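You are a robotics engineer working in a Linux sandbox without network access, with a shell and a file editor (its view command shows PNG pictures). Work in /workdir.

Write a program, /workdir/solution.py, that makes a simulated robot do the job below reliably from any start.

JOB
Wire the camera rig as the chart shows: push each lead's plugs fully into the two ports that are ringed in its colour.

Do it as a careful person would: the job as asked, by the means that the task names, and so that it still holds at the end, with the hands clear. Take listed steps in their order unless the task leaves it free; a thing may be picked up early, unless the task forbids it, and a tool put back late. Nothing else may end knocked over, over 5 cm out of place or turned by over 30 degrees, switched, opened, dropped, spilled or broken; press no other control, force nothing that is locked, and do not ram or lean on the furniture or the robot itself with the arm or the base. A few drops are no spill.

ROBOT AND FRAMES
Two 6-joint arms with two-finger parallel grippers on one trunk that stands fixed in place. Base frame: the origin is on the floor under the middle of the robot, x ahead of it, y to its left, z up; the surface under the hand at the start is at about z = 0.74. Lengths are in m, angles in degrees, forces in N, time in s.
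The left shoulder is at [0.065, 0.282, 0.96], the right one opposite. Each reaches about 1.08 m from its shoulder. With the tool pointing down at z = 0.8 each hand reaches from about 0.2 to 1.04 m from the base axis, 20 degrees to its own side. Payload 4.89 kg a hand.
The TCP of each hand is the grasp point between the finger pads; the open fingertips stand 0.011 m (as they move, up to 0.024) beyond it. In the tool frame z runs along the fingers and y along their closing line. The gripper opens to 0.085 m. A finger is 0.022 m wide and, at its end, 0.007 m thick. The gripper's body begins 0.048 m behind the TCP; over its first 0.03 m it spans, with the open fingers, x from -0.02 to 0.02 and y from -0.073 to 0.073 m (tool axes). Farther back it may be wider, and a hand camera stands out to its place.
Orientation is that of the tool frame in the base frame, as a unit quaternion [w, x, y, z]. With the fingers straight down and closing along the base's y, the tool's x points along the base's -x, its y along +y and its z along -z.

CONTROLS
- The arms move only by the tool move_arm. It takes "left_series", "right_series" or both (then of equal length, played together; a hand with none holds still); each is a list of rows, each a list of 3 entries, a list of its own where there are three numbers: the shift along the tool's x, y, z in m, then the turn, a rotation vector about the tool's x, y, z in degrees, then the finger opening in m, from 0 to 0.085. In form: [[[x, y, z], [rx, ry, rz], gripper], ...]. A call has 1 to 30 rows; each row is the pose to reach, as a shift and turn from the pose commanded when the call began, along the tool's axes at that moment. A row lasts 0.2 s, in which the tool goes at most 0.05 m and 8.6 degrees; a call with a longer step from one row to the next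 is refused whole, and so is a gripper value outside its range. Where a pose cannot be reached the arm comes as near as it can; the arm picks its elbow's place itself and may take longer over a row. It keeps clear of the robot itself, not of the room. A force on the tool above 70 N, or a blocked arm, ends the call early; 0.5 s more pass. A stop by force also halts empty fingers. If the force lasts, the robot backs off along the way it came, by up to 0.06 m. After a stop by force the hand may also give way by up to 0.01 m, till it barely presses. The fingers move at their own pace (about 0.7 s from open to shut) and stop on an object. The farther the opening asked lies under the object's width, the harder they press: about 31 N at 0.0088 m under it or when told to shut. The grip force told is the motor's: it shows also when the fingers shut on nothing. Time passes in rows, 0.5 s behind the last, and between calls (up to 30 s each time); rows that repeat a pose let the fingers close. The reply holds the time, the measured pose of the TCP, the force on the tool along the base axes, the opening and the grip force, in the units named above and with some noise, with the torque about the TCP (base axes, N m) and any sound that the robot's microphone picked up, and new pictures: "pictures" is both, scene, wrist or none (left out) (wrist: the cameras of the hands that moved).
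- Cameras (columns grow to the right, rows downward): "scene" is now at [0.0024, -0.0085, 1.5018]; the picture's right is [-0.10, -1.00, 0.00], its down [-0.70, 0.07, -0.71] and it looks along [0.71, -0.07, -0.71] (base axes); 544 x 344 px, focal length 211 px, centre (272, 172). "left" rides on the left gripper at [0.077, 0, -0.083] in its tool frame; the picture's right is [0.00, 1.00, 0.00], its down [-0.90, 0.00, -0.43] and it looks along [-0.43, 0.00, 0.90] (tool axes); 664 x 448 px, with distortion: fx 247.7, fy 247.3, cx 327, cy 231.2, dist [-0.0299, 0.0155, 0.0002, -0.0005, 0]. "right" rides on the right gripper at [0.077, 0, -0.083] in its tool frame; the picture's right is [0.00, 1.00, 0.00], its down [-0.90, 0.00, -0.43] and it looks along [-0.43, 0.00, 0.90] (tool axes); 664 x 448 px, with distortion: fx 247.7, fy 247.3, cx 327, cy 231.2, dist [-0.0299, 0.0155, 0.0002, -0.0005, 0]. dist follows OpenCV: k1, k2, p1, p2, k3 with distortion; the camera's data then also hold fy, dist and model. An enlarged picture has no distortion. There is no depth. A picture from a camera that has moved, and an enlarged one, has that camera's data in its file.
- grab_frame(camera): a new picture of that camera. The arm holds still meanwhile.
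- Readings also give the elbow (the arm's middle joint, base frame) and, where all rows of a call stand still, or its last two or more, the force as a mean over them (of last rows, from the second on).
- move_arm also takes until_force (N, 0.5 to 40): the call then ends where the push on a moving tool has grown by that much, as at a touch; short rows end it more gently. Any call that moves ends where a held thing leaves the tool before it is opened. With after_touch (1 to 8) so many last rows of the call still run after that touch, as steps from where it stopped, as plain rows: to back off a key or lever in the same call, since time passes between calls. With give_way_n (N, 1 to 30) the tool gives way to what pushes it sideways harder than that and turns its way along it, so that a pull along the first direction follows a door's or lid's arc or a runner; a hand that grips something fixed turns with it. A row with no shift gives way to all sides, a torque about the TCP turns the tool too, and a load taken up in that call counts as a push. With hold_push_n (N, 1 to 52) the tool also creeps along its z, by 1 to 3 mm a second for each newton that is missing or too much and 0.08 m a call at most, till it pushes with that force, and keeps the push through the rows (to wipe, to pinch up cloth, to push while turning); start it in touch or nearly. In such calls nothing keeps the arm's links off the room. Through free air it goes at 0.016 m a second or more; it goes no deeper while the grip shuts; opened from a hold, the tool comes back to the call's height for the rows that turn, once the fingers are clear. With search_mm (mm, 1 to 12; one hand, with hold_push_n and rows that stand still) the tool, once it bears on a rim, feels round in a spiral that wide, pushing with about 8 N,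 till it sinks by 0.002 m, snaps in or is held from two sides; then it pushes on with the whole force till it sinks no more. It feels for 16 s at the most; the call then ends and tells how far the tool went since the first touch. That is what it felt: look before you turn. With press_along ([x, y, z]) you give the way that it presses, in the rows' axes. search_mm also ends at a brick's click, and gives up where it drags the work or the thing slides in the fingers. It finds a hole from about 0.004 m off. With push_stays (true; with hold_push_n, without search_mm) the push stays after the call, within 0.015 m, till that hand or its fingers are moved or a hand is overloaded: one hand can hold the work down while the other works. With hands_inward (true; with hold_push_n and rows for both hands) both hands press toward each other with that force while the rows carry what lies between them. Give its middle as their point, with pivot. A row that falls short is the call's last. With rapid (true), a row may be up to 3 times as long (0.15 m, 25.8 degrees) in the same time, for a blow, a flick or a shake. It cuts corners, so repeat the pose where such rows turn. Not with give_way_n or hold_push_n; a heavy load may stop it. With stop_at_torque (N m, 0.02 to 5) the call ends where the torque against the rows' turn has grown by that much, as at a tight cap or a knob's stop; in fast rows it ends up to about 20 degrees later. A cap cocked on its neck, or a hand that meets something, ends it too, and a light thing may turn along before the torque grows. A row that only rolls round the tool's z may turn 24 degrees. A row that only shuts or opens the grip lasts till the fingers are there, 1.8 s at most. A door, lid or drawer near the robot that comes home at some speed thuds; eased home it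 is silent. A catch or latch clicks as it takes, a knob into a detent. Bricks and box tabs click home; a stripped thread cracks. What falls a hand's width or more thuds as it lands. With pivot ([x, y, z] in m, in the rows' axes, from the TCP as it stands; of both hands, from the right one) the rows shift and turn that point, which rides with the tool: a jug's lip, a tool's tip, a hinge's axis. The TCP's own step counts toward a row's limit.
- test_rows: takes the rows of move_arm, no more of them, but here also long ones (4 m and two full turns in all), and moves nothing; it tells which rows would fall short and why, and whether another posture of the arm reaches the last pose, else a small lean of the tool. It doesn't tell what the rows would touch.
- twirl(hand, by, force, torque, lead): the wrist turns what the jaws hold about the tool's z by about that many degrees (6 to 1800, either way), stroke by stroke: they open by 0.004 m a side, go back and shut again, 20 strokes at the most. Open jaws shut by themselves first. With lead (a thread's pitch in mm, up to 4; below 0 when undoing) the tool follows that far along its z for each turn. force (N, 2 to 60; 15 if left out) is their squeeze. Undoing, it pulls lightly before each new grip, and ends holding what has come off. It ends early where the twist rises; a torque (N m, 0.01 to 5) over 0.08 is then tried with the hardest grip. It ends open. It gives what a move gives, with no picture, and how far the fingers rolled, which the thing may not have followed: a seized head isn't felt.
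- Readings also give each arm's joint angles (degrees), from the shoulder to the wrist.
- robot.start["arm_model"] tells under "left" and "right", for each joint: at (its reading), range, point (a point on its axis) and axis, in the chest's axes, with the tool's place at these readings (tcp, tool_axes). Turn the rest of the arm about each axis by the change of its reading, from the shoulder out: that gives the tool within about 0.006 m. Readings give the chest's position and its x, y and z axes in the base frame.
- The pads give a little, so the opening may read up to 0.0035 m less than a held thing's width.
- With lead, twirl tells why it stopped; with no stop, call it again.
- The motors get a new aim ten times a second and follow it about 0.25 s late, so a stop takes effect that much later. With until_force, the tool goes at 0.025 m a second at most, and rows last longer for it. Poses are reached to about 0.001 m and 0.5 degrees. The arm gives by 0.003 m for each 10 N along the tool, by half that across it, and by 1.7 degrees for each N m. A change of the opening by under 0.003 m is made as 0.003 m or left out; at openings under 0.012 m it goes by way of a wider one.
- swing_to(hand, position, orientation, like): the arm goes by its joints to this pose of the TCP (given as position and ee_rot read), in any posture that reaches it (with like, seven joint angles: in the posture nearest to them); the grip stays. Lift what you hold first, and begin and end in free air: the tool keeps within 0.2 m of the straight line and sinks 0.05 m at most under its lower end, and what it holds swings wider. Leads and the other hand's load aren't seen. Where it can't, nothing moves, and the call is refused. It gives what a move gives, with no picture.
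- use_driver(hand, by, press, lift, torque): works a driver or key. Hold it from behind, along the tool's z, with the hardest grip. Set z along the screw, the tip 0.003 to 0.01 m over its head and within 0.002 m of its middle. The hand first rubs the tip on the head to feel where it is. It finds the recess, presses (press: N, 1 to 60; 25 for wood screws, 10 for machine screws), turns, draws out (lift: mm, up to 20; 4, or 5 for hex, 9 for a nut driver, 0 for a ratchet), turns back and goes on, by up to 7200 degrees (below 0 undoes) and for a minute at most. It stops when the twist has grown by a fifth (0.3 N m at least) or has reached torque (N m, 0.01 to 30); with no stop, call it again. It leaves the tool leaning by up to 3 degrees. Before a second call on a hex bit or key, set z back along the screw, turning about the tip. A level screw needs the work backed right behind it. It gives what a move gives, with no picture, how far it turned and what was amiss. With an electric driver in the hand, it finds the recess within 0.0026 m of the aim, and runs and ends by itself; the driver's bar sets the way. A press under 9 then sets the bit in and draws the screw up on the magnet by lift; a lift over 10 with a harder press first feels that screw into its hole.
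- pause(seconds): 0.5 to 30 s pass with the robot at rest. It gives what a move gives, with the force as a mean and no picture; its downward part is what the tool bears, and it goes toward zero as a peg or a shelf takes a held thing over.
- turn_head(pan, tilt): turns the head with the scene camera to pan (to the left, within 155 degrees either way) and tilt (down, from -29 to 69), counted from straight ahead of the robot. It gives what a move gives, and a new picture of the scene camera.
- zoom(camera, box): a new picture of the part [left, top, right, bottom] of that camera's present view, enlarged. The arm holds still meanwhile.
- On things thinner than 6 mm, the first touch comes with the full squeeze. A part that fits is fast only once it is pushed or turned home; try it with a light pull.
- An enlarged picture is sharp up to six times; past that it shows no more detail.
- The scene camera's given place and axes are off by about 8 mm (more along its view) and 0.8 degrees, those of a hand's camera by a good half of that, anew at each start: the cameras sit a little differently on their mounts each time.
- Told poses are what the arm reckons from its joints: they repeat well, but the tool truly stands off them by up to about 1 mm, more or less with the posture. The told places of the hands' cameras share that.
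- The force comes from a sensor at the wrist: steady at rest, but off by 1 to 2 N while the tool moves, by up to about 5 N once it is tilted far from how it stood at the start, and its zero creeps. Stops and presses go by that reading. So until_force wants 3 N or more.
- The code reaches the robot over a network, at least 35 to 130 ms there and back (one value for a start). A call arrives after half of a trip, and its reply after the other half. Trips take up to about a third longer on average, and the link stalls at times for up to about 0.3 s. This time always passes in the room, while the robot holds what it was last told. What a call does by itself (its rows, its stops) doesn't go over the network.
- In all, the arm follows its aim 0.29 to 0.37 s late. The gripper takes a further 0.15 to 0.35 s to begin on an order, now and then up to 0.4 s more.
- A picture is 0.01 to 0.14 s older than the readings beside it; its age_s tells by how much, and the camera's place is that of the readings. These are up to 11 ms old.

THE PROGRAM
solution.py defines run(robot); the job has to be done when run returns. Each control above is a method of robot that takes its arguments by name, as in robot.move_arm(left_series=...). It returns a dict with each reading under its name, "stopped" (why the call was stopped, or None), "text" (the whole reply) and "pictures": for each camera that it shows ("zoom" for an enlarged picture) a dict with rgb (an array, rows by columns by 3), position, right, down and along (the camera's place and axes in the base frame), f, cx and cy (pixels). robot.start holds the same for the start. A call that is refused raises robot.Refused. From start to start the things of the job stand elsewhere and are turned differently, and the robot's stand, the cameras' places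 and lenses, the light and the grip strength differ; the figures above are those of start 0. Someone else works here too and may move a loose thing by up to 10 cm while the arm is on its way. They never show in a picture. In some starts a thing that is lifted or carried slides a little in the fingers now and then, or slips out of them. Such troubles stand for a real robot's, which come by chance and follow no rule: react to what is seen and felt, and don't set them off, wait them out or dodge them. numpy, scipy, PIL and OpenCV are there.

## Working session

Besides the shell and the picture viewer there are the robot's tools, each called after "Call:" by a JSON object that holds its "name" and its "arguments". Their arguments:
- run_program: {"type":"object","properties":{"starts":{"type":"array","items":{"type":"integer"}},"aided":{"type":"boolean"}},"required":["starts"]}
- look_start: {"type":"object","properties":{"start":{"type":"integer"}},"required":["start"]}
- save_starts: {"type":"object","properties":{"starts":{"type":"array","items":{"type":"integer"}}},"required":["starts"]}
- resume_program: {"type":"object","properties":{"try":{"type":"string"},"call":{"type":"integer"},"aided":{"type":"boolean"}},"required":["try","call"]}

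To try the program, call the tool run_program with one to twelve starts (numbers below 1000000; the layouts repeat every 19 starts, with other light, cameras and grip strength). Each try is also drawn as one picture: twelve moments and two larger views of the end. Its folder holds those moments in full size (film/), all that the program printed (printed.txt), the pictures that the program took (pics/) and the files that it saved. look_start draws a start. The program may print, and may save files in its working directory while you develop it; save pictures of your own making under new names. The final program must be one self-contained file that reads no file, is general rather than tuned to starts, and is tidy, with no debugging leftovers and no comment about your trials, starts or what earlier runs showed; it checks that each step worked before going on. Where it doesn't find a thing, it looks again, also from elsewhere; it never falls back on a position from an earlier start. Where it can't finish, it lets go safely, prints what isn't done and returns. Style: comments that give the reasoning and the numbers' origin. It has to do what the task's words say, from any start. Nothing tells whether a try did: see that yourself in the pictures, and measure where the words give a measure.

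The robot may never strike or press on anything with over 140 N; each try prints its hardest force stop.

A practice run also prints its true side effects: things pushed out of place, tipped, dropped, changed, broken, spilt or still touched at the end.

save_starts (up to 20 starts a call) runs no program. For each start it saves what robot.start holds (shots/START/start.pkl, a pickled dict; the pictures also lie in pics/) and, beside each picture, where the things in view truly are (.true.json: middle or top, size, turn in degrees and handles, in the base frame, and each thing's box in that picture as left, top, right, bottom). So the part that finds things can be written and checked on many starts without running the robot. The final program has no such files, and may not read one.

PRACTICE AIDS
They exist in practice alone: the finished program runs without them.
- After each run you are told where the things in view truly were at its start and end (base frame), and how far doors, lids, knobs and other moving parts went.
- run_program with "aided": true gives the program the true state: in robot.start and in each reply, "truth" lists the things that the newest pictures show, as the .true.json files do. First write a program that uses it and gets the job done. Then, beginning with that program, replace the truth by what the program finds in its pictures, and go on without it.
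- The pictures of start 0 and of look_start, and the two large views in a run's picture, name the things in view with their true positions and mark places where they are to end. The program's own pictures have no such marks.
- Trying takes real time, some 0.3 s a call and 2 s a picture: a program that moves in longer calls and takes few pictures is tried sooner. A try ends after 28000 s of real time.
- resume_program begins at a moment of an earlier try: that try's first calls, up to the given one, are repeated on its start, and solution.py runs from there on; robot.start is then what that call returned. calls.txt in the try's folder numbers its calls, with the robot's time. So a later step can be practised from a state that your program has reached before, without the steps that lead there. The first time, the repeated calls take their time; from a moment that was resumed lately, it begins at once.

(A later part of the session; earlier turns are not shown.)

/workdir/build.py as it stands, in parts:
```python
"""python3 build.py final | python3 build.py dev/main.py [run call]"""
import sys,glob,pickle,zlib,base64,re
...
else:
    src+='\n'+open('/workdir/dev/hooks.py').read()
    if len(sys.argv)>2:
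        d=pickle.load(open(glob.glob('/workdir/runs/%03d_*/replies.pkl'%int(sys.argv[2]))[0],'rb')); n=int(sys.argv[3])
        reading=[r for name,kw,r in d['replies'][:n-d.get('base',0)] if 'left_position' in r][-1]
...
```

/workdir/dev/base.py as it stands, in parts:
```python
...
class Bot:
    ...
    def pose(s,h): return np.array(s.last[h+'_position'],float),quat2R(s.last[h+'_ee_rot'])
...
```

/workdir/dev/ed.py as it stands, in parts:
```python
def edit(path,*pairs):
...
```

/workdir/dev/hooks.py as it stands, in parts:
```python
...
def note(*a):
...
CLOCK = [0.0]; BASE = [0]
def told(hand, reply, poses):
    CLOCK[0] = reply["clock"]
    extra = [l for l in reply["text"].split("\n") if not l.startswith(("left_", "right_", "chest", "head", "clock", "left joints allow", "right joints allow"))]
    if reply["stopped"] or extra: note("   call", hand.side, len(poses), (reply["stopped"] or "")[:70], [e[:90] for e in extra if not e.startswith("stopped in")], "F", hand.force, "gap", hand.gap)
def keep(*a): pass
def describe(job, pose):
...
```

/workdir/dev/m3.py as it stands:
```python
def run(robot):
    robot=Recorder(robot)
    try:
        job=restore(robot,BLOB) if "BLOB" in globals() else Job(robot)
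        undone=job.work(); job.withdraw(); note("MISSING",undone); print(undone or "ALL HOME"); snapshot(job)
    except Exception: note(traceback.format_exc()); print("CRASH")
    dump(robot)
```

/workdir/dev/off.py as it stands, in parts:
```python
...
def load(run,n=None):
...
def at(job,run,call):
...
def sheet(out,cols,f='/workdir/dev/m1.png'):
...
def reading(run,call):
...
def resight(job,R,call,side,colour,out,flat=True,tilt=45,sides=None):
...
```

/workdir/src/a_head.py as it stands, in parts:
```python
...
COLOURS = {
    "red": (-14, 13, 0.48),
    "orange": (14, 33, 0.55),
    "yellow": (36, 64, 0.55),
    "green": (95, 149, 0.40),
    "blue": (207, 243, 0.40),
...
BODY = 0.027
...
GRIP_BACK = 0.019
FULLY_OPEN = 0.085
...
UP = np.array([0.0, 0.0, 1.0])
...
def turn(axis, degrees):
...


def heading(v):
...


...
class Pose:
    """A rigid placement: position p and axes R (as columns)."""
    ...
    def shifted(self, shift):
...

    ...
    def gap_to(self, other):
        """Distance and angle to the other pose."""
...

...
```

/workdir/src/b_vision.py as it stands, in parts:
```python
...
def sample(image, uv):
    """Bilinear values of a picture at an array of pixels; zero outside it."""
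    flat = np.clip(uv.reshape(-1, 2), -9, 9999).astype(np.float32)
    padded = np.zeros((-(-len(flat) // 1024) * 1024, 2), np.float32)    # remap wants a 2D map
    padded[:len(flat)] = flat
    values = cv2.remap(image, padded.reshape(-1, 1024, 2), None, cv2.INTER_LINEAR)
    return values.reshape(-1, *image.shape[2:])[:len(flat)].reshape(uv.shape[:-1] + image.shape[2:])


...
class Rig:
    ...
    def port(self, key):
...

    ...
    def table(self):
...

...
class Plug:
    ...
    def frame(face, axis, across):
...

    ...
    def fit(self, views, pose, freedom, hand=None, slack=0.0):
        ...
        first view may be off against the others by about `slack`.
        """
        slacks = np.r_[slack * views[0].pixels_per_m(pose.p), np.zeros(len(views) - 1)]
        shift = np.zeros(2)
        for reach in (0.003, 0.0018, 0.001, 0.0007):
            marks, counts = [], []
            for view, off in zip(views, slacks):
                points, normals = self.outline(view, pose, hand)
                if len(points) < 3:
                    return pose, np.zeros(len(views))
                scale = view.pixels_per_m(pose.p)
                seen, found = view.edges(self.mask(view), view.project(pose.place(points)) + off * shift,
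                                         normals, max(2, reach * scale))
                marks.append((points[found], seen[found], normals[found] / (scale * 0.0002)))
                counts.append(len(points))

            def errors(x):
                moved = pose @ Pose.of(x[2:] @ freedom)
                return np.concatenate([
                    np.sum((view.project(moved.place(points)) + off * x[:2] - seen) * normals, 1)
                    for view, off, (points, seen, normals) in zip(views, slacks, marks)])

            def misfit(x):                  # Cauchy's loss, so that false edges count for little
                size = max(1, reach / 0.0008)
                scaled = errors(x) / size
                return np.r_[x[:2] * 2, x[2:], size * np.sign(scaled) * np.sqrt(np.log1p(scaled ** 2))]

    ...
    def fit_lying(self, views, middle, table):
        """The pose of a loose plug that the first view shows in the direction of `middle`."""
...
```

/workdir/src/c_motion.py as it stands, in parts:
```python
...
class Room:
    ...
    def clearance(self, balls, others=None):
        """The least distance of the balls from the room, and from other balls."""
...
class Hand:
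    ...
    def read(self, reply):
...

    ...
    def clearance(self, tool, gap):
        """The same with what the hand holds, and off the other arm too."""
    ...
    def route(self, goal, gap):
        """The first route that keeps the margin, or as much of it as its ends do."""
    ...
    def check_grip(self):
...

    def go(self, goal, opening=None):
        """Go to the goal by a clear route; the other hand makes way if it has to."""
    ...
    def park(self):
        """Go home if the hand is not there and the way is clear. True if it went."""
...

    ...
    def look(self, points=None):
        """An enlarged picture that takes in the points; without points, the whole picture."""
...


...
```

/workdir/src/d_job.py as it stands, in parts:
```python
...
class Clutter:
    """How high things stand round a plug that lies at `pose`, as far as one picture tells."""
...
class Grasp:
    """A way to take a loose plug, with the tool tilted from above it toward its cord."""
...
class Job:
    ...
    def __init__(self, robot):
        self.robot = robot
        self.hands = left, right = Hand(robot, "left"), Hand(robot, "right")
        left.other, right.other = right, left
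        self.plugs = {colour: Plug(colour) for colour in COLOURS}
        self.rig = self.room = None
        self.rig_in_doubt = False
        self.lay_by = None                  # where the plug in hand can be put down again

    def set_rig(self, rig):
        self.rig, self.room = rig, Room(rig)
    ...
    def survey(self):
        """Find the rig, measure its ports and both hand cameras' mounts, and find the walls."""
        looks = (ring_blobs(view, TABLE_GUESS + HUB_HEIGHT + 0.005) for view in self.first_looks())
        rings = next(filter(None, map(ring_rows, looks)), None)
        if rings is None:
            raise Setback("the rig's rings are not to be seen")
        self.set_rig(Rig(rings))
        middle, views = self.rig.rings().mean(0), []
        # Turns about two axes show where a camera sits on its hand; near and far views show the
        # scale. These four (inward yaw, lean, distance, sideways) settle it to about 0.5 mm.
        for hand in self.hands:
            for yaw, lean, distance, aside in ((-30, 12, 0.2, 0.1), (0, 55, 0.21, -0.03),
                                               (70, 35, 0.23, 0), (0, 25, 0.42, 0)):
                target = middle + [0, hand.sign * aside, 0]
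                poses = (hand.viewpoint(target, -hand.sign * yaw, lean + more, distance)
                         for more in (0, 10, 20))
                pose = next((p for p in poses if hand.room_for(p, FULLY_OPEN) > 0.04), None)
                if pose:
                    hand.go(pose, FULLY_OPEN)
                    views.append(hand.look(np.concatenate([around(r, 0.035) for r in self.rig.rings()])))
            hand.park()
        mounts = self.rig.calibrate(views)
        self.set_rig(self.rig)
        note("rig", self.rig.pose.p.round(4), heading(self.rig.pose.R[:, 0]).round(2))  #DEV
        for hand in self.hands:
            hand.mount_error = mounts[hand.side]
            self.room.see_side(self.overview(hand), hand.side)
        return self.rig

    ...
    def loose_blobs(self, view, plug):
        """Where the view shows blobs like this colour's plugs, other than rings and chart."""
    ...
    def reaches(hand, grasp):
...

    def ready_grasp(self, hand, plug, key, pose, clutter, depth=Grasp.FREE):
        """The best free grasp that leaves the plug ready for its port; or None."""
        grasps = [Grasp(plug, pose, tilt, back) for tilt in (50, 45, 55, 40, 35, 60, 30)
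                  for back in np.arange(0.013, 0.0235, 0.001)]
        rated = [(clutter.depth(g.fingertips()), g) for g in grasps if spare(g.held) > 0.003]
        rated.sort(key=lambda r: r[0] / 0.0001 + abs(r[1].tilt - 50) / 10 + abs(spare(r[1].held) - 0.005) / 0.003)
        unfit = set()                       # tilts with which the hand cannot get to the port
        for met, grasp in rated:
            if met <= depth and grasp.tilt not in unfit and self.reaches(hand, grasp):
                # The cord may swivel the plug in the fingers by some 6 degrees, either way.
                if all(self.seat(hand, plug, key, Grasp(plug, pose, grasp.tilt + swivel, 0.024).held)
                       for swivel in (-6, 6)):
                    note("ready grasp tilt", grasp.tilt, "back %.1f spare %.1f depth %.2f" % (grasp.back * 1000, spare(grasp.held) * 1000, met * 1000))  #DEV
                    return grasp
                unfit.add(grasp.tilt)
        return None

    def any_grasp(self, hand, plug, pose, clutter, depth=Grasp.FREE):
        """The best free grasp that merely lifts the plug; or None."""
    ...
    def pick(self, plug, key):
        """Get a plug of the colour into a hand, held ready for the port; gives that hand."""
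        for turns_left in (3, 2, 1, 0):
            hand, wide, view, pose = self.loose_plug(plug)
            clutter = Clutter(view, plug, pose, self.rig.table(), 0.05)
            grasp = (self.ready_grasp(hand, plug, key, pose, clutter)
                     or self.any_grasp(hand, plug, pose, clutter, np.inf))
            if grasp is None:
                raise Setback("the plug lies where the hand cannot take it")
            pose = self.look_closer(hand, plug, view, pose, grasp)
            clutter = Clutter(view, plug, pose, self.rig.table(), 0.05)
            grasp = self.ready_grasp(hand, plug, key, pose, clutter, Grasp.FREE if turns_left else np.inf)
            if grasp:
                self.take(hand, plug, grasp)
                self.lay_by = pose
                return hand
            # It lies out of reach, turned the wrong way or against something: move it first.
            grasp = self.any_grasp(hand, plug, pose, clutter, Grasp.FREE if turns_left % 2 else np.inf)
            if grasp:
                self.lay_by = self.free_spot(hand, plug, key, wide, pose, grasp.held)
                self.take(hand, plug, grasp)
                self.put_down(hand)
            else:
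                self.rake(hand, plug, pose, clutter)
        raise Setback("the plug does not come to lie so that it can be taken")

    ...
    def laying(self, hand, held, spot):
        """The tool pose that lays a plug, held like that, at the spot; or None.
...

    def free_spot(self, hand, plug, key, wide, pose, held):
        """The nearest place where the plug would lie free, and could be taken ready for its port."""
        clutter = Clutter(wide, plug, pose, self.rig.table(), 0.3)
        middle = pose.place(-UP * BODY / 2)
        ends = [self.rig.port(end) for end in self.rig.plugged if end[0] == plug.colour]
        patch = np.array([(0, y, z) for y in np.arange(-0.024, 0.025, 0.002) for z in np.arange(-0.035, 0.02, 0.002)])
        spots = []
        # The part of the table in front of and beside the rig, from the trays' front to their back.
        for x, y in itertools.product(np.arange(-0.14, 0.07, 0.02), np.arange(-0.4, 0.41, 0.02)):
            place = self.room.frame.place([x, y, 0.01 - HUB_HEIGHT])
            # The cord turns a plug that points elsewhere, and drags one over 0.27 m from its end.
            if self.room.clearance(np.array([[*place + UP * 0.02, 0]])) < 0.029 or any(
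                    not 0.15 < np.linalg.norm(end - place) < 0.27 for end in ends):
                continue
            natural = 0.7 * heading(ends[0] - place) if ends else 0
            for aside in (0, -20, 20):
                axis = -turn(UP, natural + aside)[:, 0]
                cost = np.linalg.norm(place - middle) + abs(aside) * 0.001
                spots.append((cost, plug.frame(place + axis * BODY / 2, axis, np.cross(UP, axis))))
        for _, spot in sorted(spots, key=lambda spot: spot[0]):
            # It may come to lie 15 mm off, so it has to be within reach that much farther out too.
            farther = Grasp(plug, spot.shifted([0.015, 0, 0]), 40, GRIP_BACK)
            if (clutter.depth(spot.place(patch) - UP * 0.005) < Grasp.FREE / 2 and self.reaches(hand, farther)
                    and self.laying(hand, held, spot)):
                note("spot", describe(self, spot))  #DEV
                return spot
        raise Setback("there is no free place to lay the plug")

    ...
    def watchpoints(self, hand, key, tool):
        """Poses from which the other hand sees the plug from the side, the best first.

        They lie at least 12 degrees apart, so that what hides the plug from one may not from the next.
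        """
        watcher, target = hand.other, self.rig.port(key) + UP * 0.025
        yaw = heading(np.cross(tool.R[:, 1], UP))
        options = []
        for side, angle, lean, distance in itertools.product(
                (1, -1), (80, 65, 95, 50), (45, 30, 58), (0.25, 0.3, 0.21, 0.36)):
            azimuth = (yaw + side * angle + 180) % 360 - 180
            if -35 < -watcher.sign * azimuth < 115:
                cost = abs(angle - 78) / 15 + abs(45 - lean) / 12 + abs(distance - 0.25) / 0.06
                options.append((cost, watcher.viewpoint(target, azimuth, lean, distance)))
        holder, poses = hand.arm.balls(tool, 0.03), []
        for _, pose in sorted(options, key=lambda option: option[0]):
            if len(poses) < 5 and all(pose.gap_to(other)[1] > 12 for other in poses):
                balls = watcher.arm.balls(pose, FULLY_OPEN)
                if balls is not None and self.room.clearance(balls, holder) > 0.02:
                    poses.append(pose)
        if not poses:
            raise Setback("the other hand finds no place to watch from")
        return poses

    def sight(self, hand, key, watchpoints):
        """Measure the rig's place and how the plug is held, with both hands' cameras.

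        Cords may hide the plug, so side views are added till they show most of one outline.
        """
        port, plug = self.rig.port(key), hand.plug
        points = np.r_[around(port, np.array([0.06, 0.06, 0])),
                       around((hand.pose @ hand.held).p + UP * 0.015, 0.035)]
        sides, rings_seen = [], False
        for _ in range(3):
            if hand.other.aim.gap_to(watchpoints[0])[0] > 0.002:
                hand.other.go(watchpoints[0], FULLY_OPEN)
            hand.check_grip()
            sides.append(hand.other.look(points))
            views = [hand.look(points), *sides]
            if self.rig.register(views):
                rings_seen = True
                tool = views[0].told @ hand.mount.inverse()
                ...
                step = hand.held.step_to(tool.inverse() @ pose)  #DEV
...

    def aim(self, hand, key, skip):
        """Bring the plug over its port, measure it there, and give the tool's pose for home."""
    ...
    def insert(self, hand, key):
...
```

View /workdir/dev/m1.png

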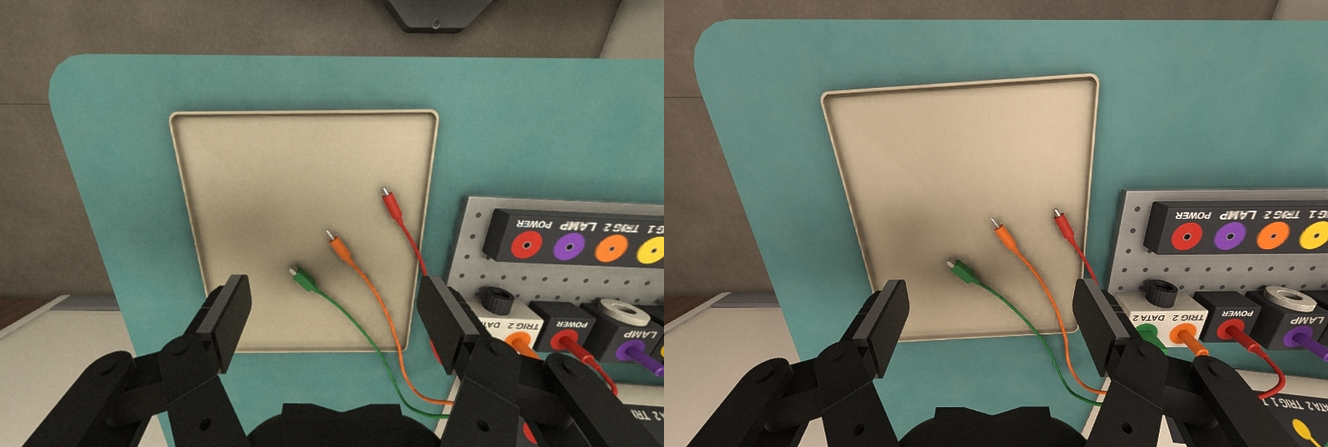

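```bash
cd /workdir && sed -n 176,184p runs/012_start4/calls.txt | cut -c1-150; sed -n 218,225p runs/012_start4/calls.txt| cut -c1-150; grep -n -B6 "stopped on its way" runs/012_start8/log.txt | cut -c1-330 | head -40
cat > dev/t9.py <<'E'
exec(open('/workdir/dev/off.py').read())
R=(12,4)
job=load(R,223); key=('blue','hub'); hand=job.hands[0]; plug=job.plugs['blue']
r=reading(R,223)
for h in job.hands: h.read(r); h.aim=h.pose; print(h.side,h.pose.p,h.pose.R[:,2],h.gap, h.clearance(h.pose,h.gap))
w=hand.other
for p in job.watchpoints(hand,key,hand.pose):
    print(p.p,p.R[:,2],w.clearance(p,FULLY_OPEN),w.route(p,FULLY_OPEN) is not None)
E
python3 dev/t9.py
```

```text
176 235.0 s move_arm
177 240.3 s move_arm
178 242.0 s move_arm
179 245.7 s move_arm
180 245.8 s zoom
181 245.8 s zoom
182 248.4 s move_arm
183 254.2 s move_arm
184 256.2 s move_arm
218 302.8 s move_arm
219 304.6 s move_arm
220 305.5 s move_arm
221 306.7 s move_arm
222 308.2 s move_arm
223 312.5 s move_arm
224 317.3 s move_arm
225 319.2 s move_arm
261- 624.8 #412   push left -0.5 off [ 0.22 -0.14] F [ 0.6  0.1 13.1] turn 0.22 snap
262- 629.5 #415 DONE ('blue', 'hub')
263- 633.4 #418 lying yellow left mid [0.79   0.3394 0.7506] rig [  5. 278.] tail -30 pitch -1 roll 1 share 1.00
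264- 633.4 #418 ready grasp tilt 40 back 21.0 spare 4.9 depth 0.00
265- 636.1 #419    call left 8  ['left hand out of reach, approached as far as the arm can: row 4 (row 4: the arm would meet'] F [-0.1 -0.1 -1. ] gap 0.0392
266- 637.2 #420    call right 11  ['right hand out of reach, approached as far as the arm can: row 1 (row 1: the arm would mee'] F [ 0.1 -0.7  1.2] gap 0.0848
267: 637.2 #420 SETBACK the hub's yellow plug the hand was stopped on its way
268- 639.0 #423 lying yellow left mid [0.7899 0.3394 0.7508] rig [  5. 278.] tail -30 pitch -1 roll 0 share 1.00
269- 639.0 #423 ready grasp tilt 40 back 21.0 spare 4.9 depth 0.00
270- 641.3 #424    call left 7  ['left hand out of reach, approached as far as the arm can: row 4 (row 4: the arm would meet'] F [-0.2  0.4 -0.8] gap 0.0392
271- 642.3 #425    call right 11  ['right hand out of reach, approached as far as the arm can: row 1 (row 1: the arm would mee'] F [ 0.1 -0.5  1.7] gap 0.0848
272: 642.3 #425 SETBACK the hub's yellow plug the hand was stopped on its way
273- 644.1 #428 lying yellow left mid [0.7899 0.3395 0.7506] rig [  5. 278.] tail -30 pitch -1 roll 0 share 1.00
274- 644.1 #428 ready grasp tilt 40 back 21.0 spare 4.9 depth 0.00
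275- 646.2 #429    call left 8  ['left hand out of reach, approached as far as the arm can: row 4 (row 4: the arm would meet'] F [ 0.3 -0.1 -1.3] gap 0.0396
276- 647.2 #430    call right 11  ['right hand out of reach, approached as far as the arm can: row 1 (row 1: the arm would mee'] F [ 0.2 -0.8  1.6] gap 0.0848
277: 647.2 #430 SETBACK the hub's yellow plug the hand was stopped on its way
278- 649.0 #433 lying yellow left mid [0.7896 0.3394 0.7507] rig [  5. 278.] tail -30 pitch -1 roll 0 share 1.00
279- 649.0 #433 ready grasp tilt 40 back 21.0 spare 4.9 depth 0.00
280- 651.0 #434    call left 7  ['left hand out of reach, approached as far as the arm can: row 4 (row 4: the arm would meet'] F [-0.4 -0.1 -1. ] gap 0.0388
281- 652.1 #435    call right 11  ['right hand out of reach, approached as far as the arm can: row 1 (row 1: the arm would mee'] F [-0.1 -0.5  2.2] gap 0.0848
282: 652.1 #435 SETBACK the hub's yellow plug the hand was stopped on its way
left [0.6393 0.0492 0.8349] [ 0.8238  0.0327 -0.5659] 0.016 0.015176619256634188
right [ 0.6628 -0.0441  0.8456] [-0.0225  0.6586 -0.7521] 0.0239 0.018850042780361
[ 0.6393 -0.1022  0.9379] [ 0.0947  0.7007 -0.7071] 0.06000696300585423 False
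[ 0.6736 -0.0585  0.9148] [-0.0899  0.7014 -0.7071] 0.031122995273705285 False
[ 0.6006 -0.0916  0.9379] [ 0.2728  0.6524 -0.7071] 0.04786186612772353 False
[ 0.6358 -0.1279  0.9   ] [ 0.1136  0.8404 -0.5299] 0.06653733057873674 True
[ 0.6446 -0.0629  0.9731] [ 0.067   0.4955 -0.866 ] 0.062158339221504044 False
```

```bash
cd /workdir && cat dev/ed.py && cat > /tmp/e1.py <<'E'
import sys; sys.path.insert(0,'/workdir/dev')
from ed import edit
edit('b_vision.py',
'''                if len(points) < 3:
                    return pose, np.zeros(len(views))
                scale''','''                scale''',
'''                counts.append(len(points))

''','''                counts.append(len(points))
            if sum(len(points) for points, _, _ in marks) < 6:
                return pose, np.zeros(len(views))

''',
'''        flat = np.clip(uv.reshape(-1, 2), -9, 9999)''','''XX''') if 0 else None
edit('b_vision.py',
'''                if len(points) < 3:
                    return pose, np.zeros(len(views))
                scale''','''                scale''',
'''                counts.append(len(points))

''','''                counts.append(len(points))
            if sum(len(points) for points, _, _ in marks) < 6:
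                return pose, np.zeros(len(views))

''',
'''    padded = np.zeros((-(-len(flat) // 1024) * 1024, 2), np.float32)    # remap wants a 2D map''',
'''    padded = np.zeros((len(flat) // 1024 * 1024 + 1024, 2), np.float32)     # remap wants a 2D map''')
E
python3 /tmp/e1.py; cat > dev/t9.py <<'E'
exec(open('/workdir/dev/off.py').read())
out=[]
for R,c,side,col,tilt in (((12,7),232,'left','blue',35),((12,7),182,'right','green',30),((12,2),188,'right','green',30)):
    job=load(R,c); resight(job,R,c,side,col,out,True,tilt)
sheet(out,3)
E
python3 dev/t9.py 2>&1 | grep -v register
```

```text
def edit(path,*pairs):
    s=open('/workdir/src/'+path).read()
    for a,b in zip(pairs[::2],pairs[1::2]):
        assert s.count(a)==1,(s.count(a),a)
        s=s.replace(a,b)
    open('/workdir/src/'+path,'w').write(s)
232 share 0.93 tip in tool [18.35  0.15 35.61] angle 33.1 spare 3.8
182 share 0.94 tip in tool [20.03 -0.4  34.84] angle 28.0 spare 4.3
188 share 0.97 tip in tool [21.13 -0.3  32.84] angle 21.9 spare 3.9
```

View /workdir/dev/m1.png

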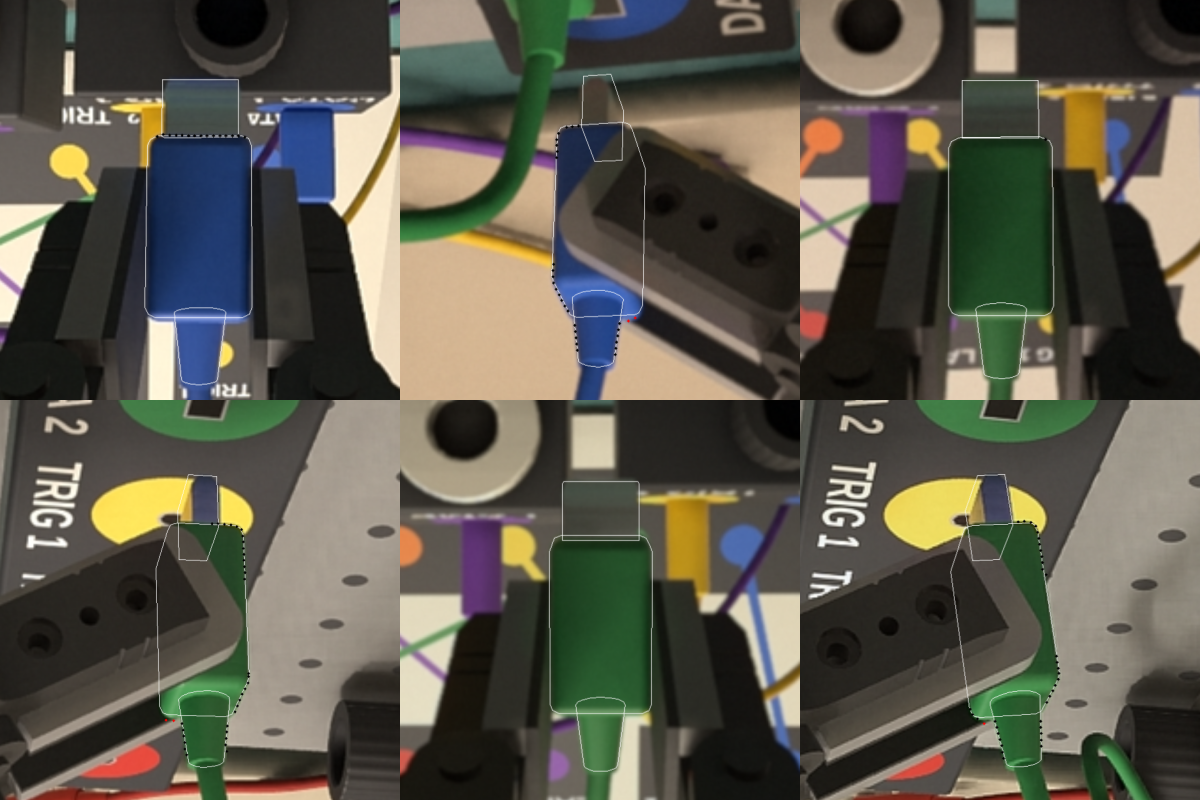

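```bash
cd /workdir && cat > /tmp/e1.py <<'E'
import sys; sys.path.insert(0,'/workdir/dev')
from ed import edit
edit('d_job.py',
'''        self.lay_by = None                  # where the plug in hand can be put down again
''','''        self.lay_by = None                  # where the plug in hand can be put down again
        self.lay_bys = {colour: [] for colour in COLOURS}       # where plugs were moved to so far
''',
'''        hand.go(pose, FULLY_OPEN)
        return hand.look()
''','''        hand.other.park()                   # before or after, as the arms let each other by
        hand.go(pose, FULLY_OPEN)
        hand.other.park()
        return hand.look()
''',
'''    def ready_grasp(self, hand, plug, key, pose, clutter, depth=Grasp.FREE):
        """The best free grasp that leaves the plug ready for its port; or None."""
        grasps = [Grasp(plug, pose, tilt, back) for tilt in (50, 45, 55, 40, 35, 60, 30)
                  for back in np.arange(0.013, 0.0235, 0.001)]
''','''    def ready_grasp(self, hand, plug, key, pose, clutter, choosy=True):
        """The best grasp that leaves the plug ready for its port; or None.

        With a tilt under 40 degrees the camera all but touches the rig at the port. Such grasps,
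        and those that graze something, are a last resort.
        """
        depth, least_tilt = (Grasp.FREE, 40) if choosy else (np.inf, 30)
        grasps = [Grasp(plug, pose, tilt, back) for tilt in range(least_tilt, 61, 5)
                  for back in np.arange(0.013, 0.0235, 0.001)]
''',
'''            grasp = (self.ready_grasp(hand, plug, key, pose, clutter)
''','''            grasp = (self.ready_grasp(hand, plug, key, pose, clutter, turns_left > 0)
''',
'''            grasp = self.ready_grasp(hand, plug, key, pose, clutter, Grasp.FREE if turns_left else np.inf)
''','''            grasp = self.ready_grasp(hand, plug, key, pose, clutter, turns_left > 0)
''',
'''                self.lay_by = self.free_spot(hand, plug, key, wide, pose, grasp.held)
''','''                self.lay_by = self.free_spot(hand, plug, wide, pose, grasp.held)
''',
'''    def free_spot(self, hand, plug, key, wide, pose, held):
        """The nearest place where the plug would lie free, and could be taken ready for its port."""
''','''    def free_spot(self, hand, plug, wide, pose, held):
        """A near place, not tried yet, where the plug would lie free and could be taken well."""
''',
'''            natural = 0.7 * heading(ends[0] - place) if ends else 0
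            for aside in (0, -20, 20):
                axis = -turn(UP, natural + aside)[:, 0]
                cost = np.linalg.norm(place - middle) + abs(aside) * 0.001
                spots.append((cost, plug.frame(place + axis * BODY / 2, axis, np.cross(UP, axis))))
        for _, spot in sorted(spots, key=lambda spot: spot[0]):
            # It may come to lie 15 mm off, so it has to be within reach that much farther out too.
            farther = Grasp(plug, spot.shifted([0.015, 0, 0]), 40, GRIP_BACK)
            if (clutter.depth(spot.place(patch) - UP * 0.005) < Grasp.FREE / 2 and self.reaches(hand, farther)
                    and self.laying(hand, held, spot)):
                note("spot", describe(self, spot))  #DEV
                return spot
''','''            axis = -turn(UP, 0.65 * heading(ends[0] - place) if ends else 0)[:, 0]
            spot = plug.frame(place + axis * BODY / 2, axis, np.cross(UP, axis))
            if clutter.depth(spot.place(patch) - UP * 0.005) < Grasp.FREE / 2:
                again = sum(np.linalg.norm(place - tried) < 0.03 for tried in self.lay_bys[plug.colour])
                spots.append((np.linalg.norm(place - middle) + again, place, spot))
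        # The plug may come to lie 15 mm farther out and swung by 15 degrees; at best it is within
        # reach even so.
        for swing, (_, place, spot) in itertools.product((15, 0), sorted(spots, key=lambda spot: spot[0])):
            swung = [Pose(spot.p + [swing / 1000, 0, 0], turn(UP, by) @ spot.R) for by in (-swing, swing)]
            if (all(self.reaches(hand, Grasp(plug, lying, 45, GRIP_BACK)) for lying in swung)
                    and self.laying(hand, held, spot)):
                note("spot", describe(self, spot), swing)  #DEV
                self.lay_bys[plug.colour].append(place)
                return spot
''',
'''        """Poses from which the other hand sees the plug from the side, the best first.
''','''        """Poses from which the other hand sees the plug from the side, the best first.
''',
'''        for _ in range(3):
            if hand.other.aim.gap_to(watchpoints[0])[0] > 0.002:
                hand.other.go(watchpoints[0], FULLY_OPEN)
            hand.check_grip()
''','''        for _ in range(3):
            watchpoints.sort(key=lambda pose: not hand.other.route(pose, FULLY_OPEN))
            if hand.other.aim.gap_to(watchpoints[0])[0] > 0.002:
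                hand.other.go(watchpoints[0], FULLY_OPEN)
            hand.check_grip()
''')
E
python3 /tmp/e1.py; cat > dev/t9.py <<'E'
exec(open('/workdir/dev/off.py').read())
for R,c0,c1,c2,col,hi in (((12,1),168,169,171,'green',1),((12,8),170,171,173,'green',1),((12,7),219,220,222,'blue',0),((12,4),214,215,217,'blue',0)):
    job=load(R,c1); plug=job.plugs[col]; key=(col,'hub'); hand=job.hands[hi]
    wide,v1,v2=at(job,R,c0),at(job,R,c1),at(job,R,c2)
    blob=job.loose_blobs(wide,plug)[0]
    pose,share=plug.fit_lying([v1,v2],blob,job.rig.table()); print(describe(job,pose),share)
    cl=Clutter(v1,plug,pose,job.rig.table(),0.05)
    g=job.any_grasp(hand,plug,pose,cl)
    for i in range(3):
        t=time.time(); job.free_spot(hand,plug,wide,pose,g.held); print(time.time()-t)
E
python3 dev/t9.py
```

```text
mid [ 0.7267 -0.3778  0.7503] rig [  69. -337.] tail 44 pitch -1 roll 89 0.9027777777777778
   0.0 #166 any grasp (0, 14, np.float64(0.0)) least depth 0.00
   0.0 #166 spot mid [ 0.6185 -0.3764  0.7498] rig [ -39. -340.] tail 33 pitch -0 roll 0 15
0.15314555168151855
   0.0 #166 spot mid [ 0.62   -0.3364  0.7498] rig [ -39. -300.] tail 29 pitch -0 roll 0 15
0.12855768203735352
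   0.0 #166 spot mid [ 0.6014 -0.2957  0.7498] rig [ -59. -260.] tail 22 pitch -0 roll 0 15
0.12175798416137695
mid [ 0.8424 -0.2804  0.7503] rig [  55. -343.] tail 47 pitch -1 roll 88 0.8714285714285714
   0.0 #168 any grasp (0, 14, np.float64(0.0)) least depth 0.00
   0.0 #168 spot mid [ 0.7078 -0.2385  0.7492] rig [ -79. -300.] tail 26 pitch -0 roll 0 15
0.13290905952453613
   0.0 #168 spot mid [ 0.7076 -0.1985  0.7492] rig [ -79. -260.] tail 21 pitch -0 roll 0 15
0.11571264266967773
   0.0 #168 spot mid [ 0.6472 -0.1188  0.7492] rig [-139. -181.] tail 7 pitch -0 roll 0 15
0.11566805839538574
mid [0.7385 0.3005 0.7496] rig [ 48. 347.] tail -45 pitch -1 roll 1 0.925531914893617
   0.0 #217 any grasp (0, 14, np.float64(0.0)) least depth 0.00
   0.0 #217 spot mid [0.6505 0.2963 0.7492] rig [-40. 340.] tail -36 pitch -0 roll 0 15
0.14398908615112305
   0.0 #217 spot mid [0.6291 0.257  0.7492] rig [-60. 300.] tail -29 pitch -0 roll 0 15
0.12109613418579102
   0.0 #217 spot mid [0.6276 0.217  0.7492] rig [-60. 260.] tail -24 pitch -0 roll 0 15
0.12540888786315918
mid [0.7046 0.2956 0.751 ] rig [ 54. 354.] tail -43 pitch -1 roll 4 0.946236559139785
   0.0 #212 any grasp (0, 14, np.float64(0.0)) least depth 0.00
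   0.0 #212 spot mid [0.6109 0.2782 0.7496] rig [-40. 340.] tail -33 pitch -0 roll 0 15
0.15803146362304688
   0.0 #212 spot mid [0.6125 0.2382 0.7496] rig [-40. 300.] tail -29 pitch -0 roll 0 15
0.13049721717834473
   0.0 #212 spot mid [0.5941 0.1975 0.7496] rig [-60. 260.] tail -22 pitch -0 roll 0 15
0.1276416778564453
```

```bash
cd /workdir && python3 - <<'E'
s=open('build.py').read()
s=s.replace("glob.glob('/workdir/runs/%03d_*/replies.pkl'%int(sys.argv[2]))[0]","'/workdir/runs/%s/replies.pkl'%sys.argv[2]")
open('build.py','w').write(s)
s=open('dev/hooks.py').read()
s=s.replace('''    CLOCK[0] = reply["clock"]
''','''    CLOCK[0] = reply["clock"]
    if CLOCK[0] > 1100: raise RuntimeError("dev time cap")
''')
open('dev/hooks.py','w').write(s)
E
python3 build.py dev/m3.py; nproc; free -g; df -h /workdir | tail -1
```

```text
2
               total        used        free      shared  buff/cache   available
Mem:               3           0           3           0           0           3
Swap:              0           0           0
/dev/vda        252G  2.2G   79G   3% /
```

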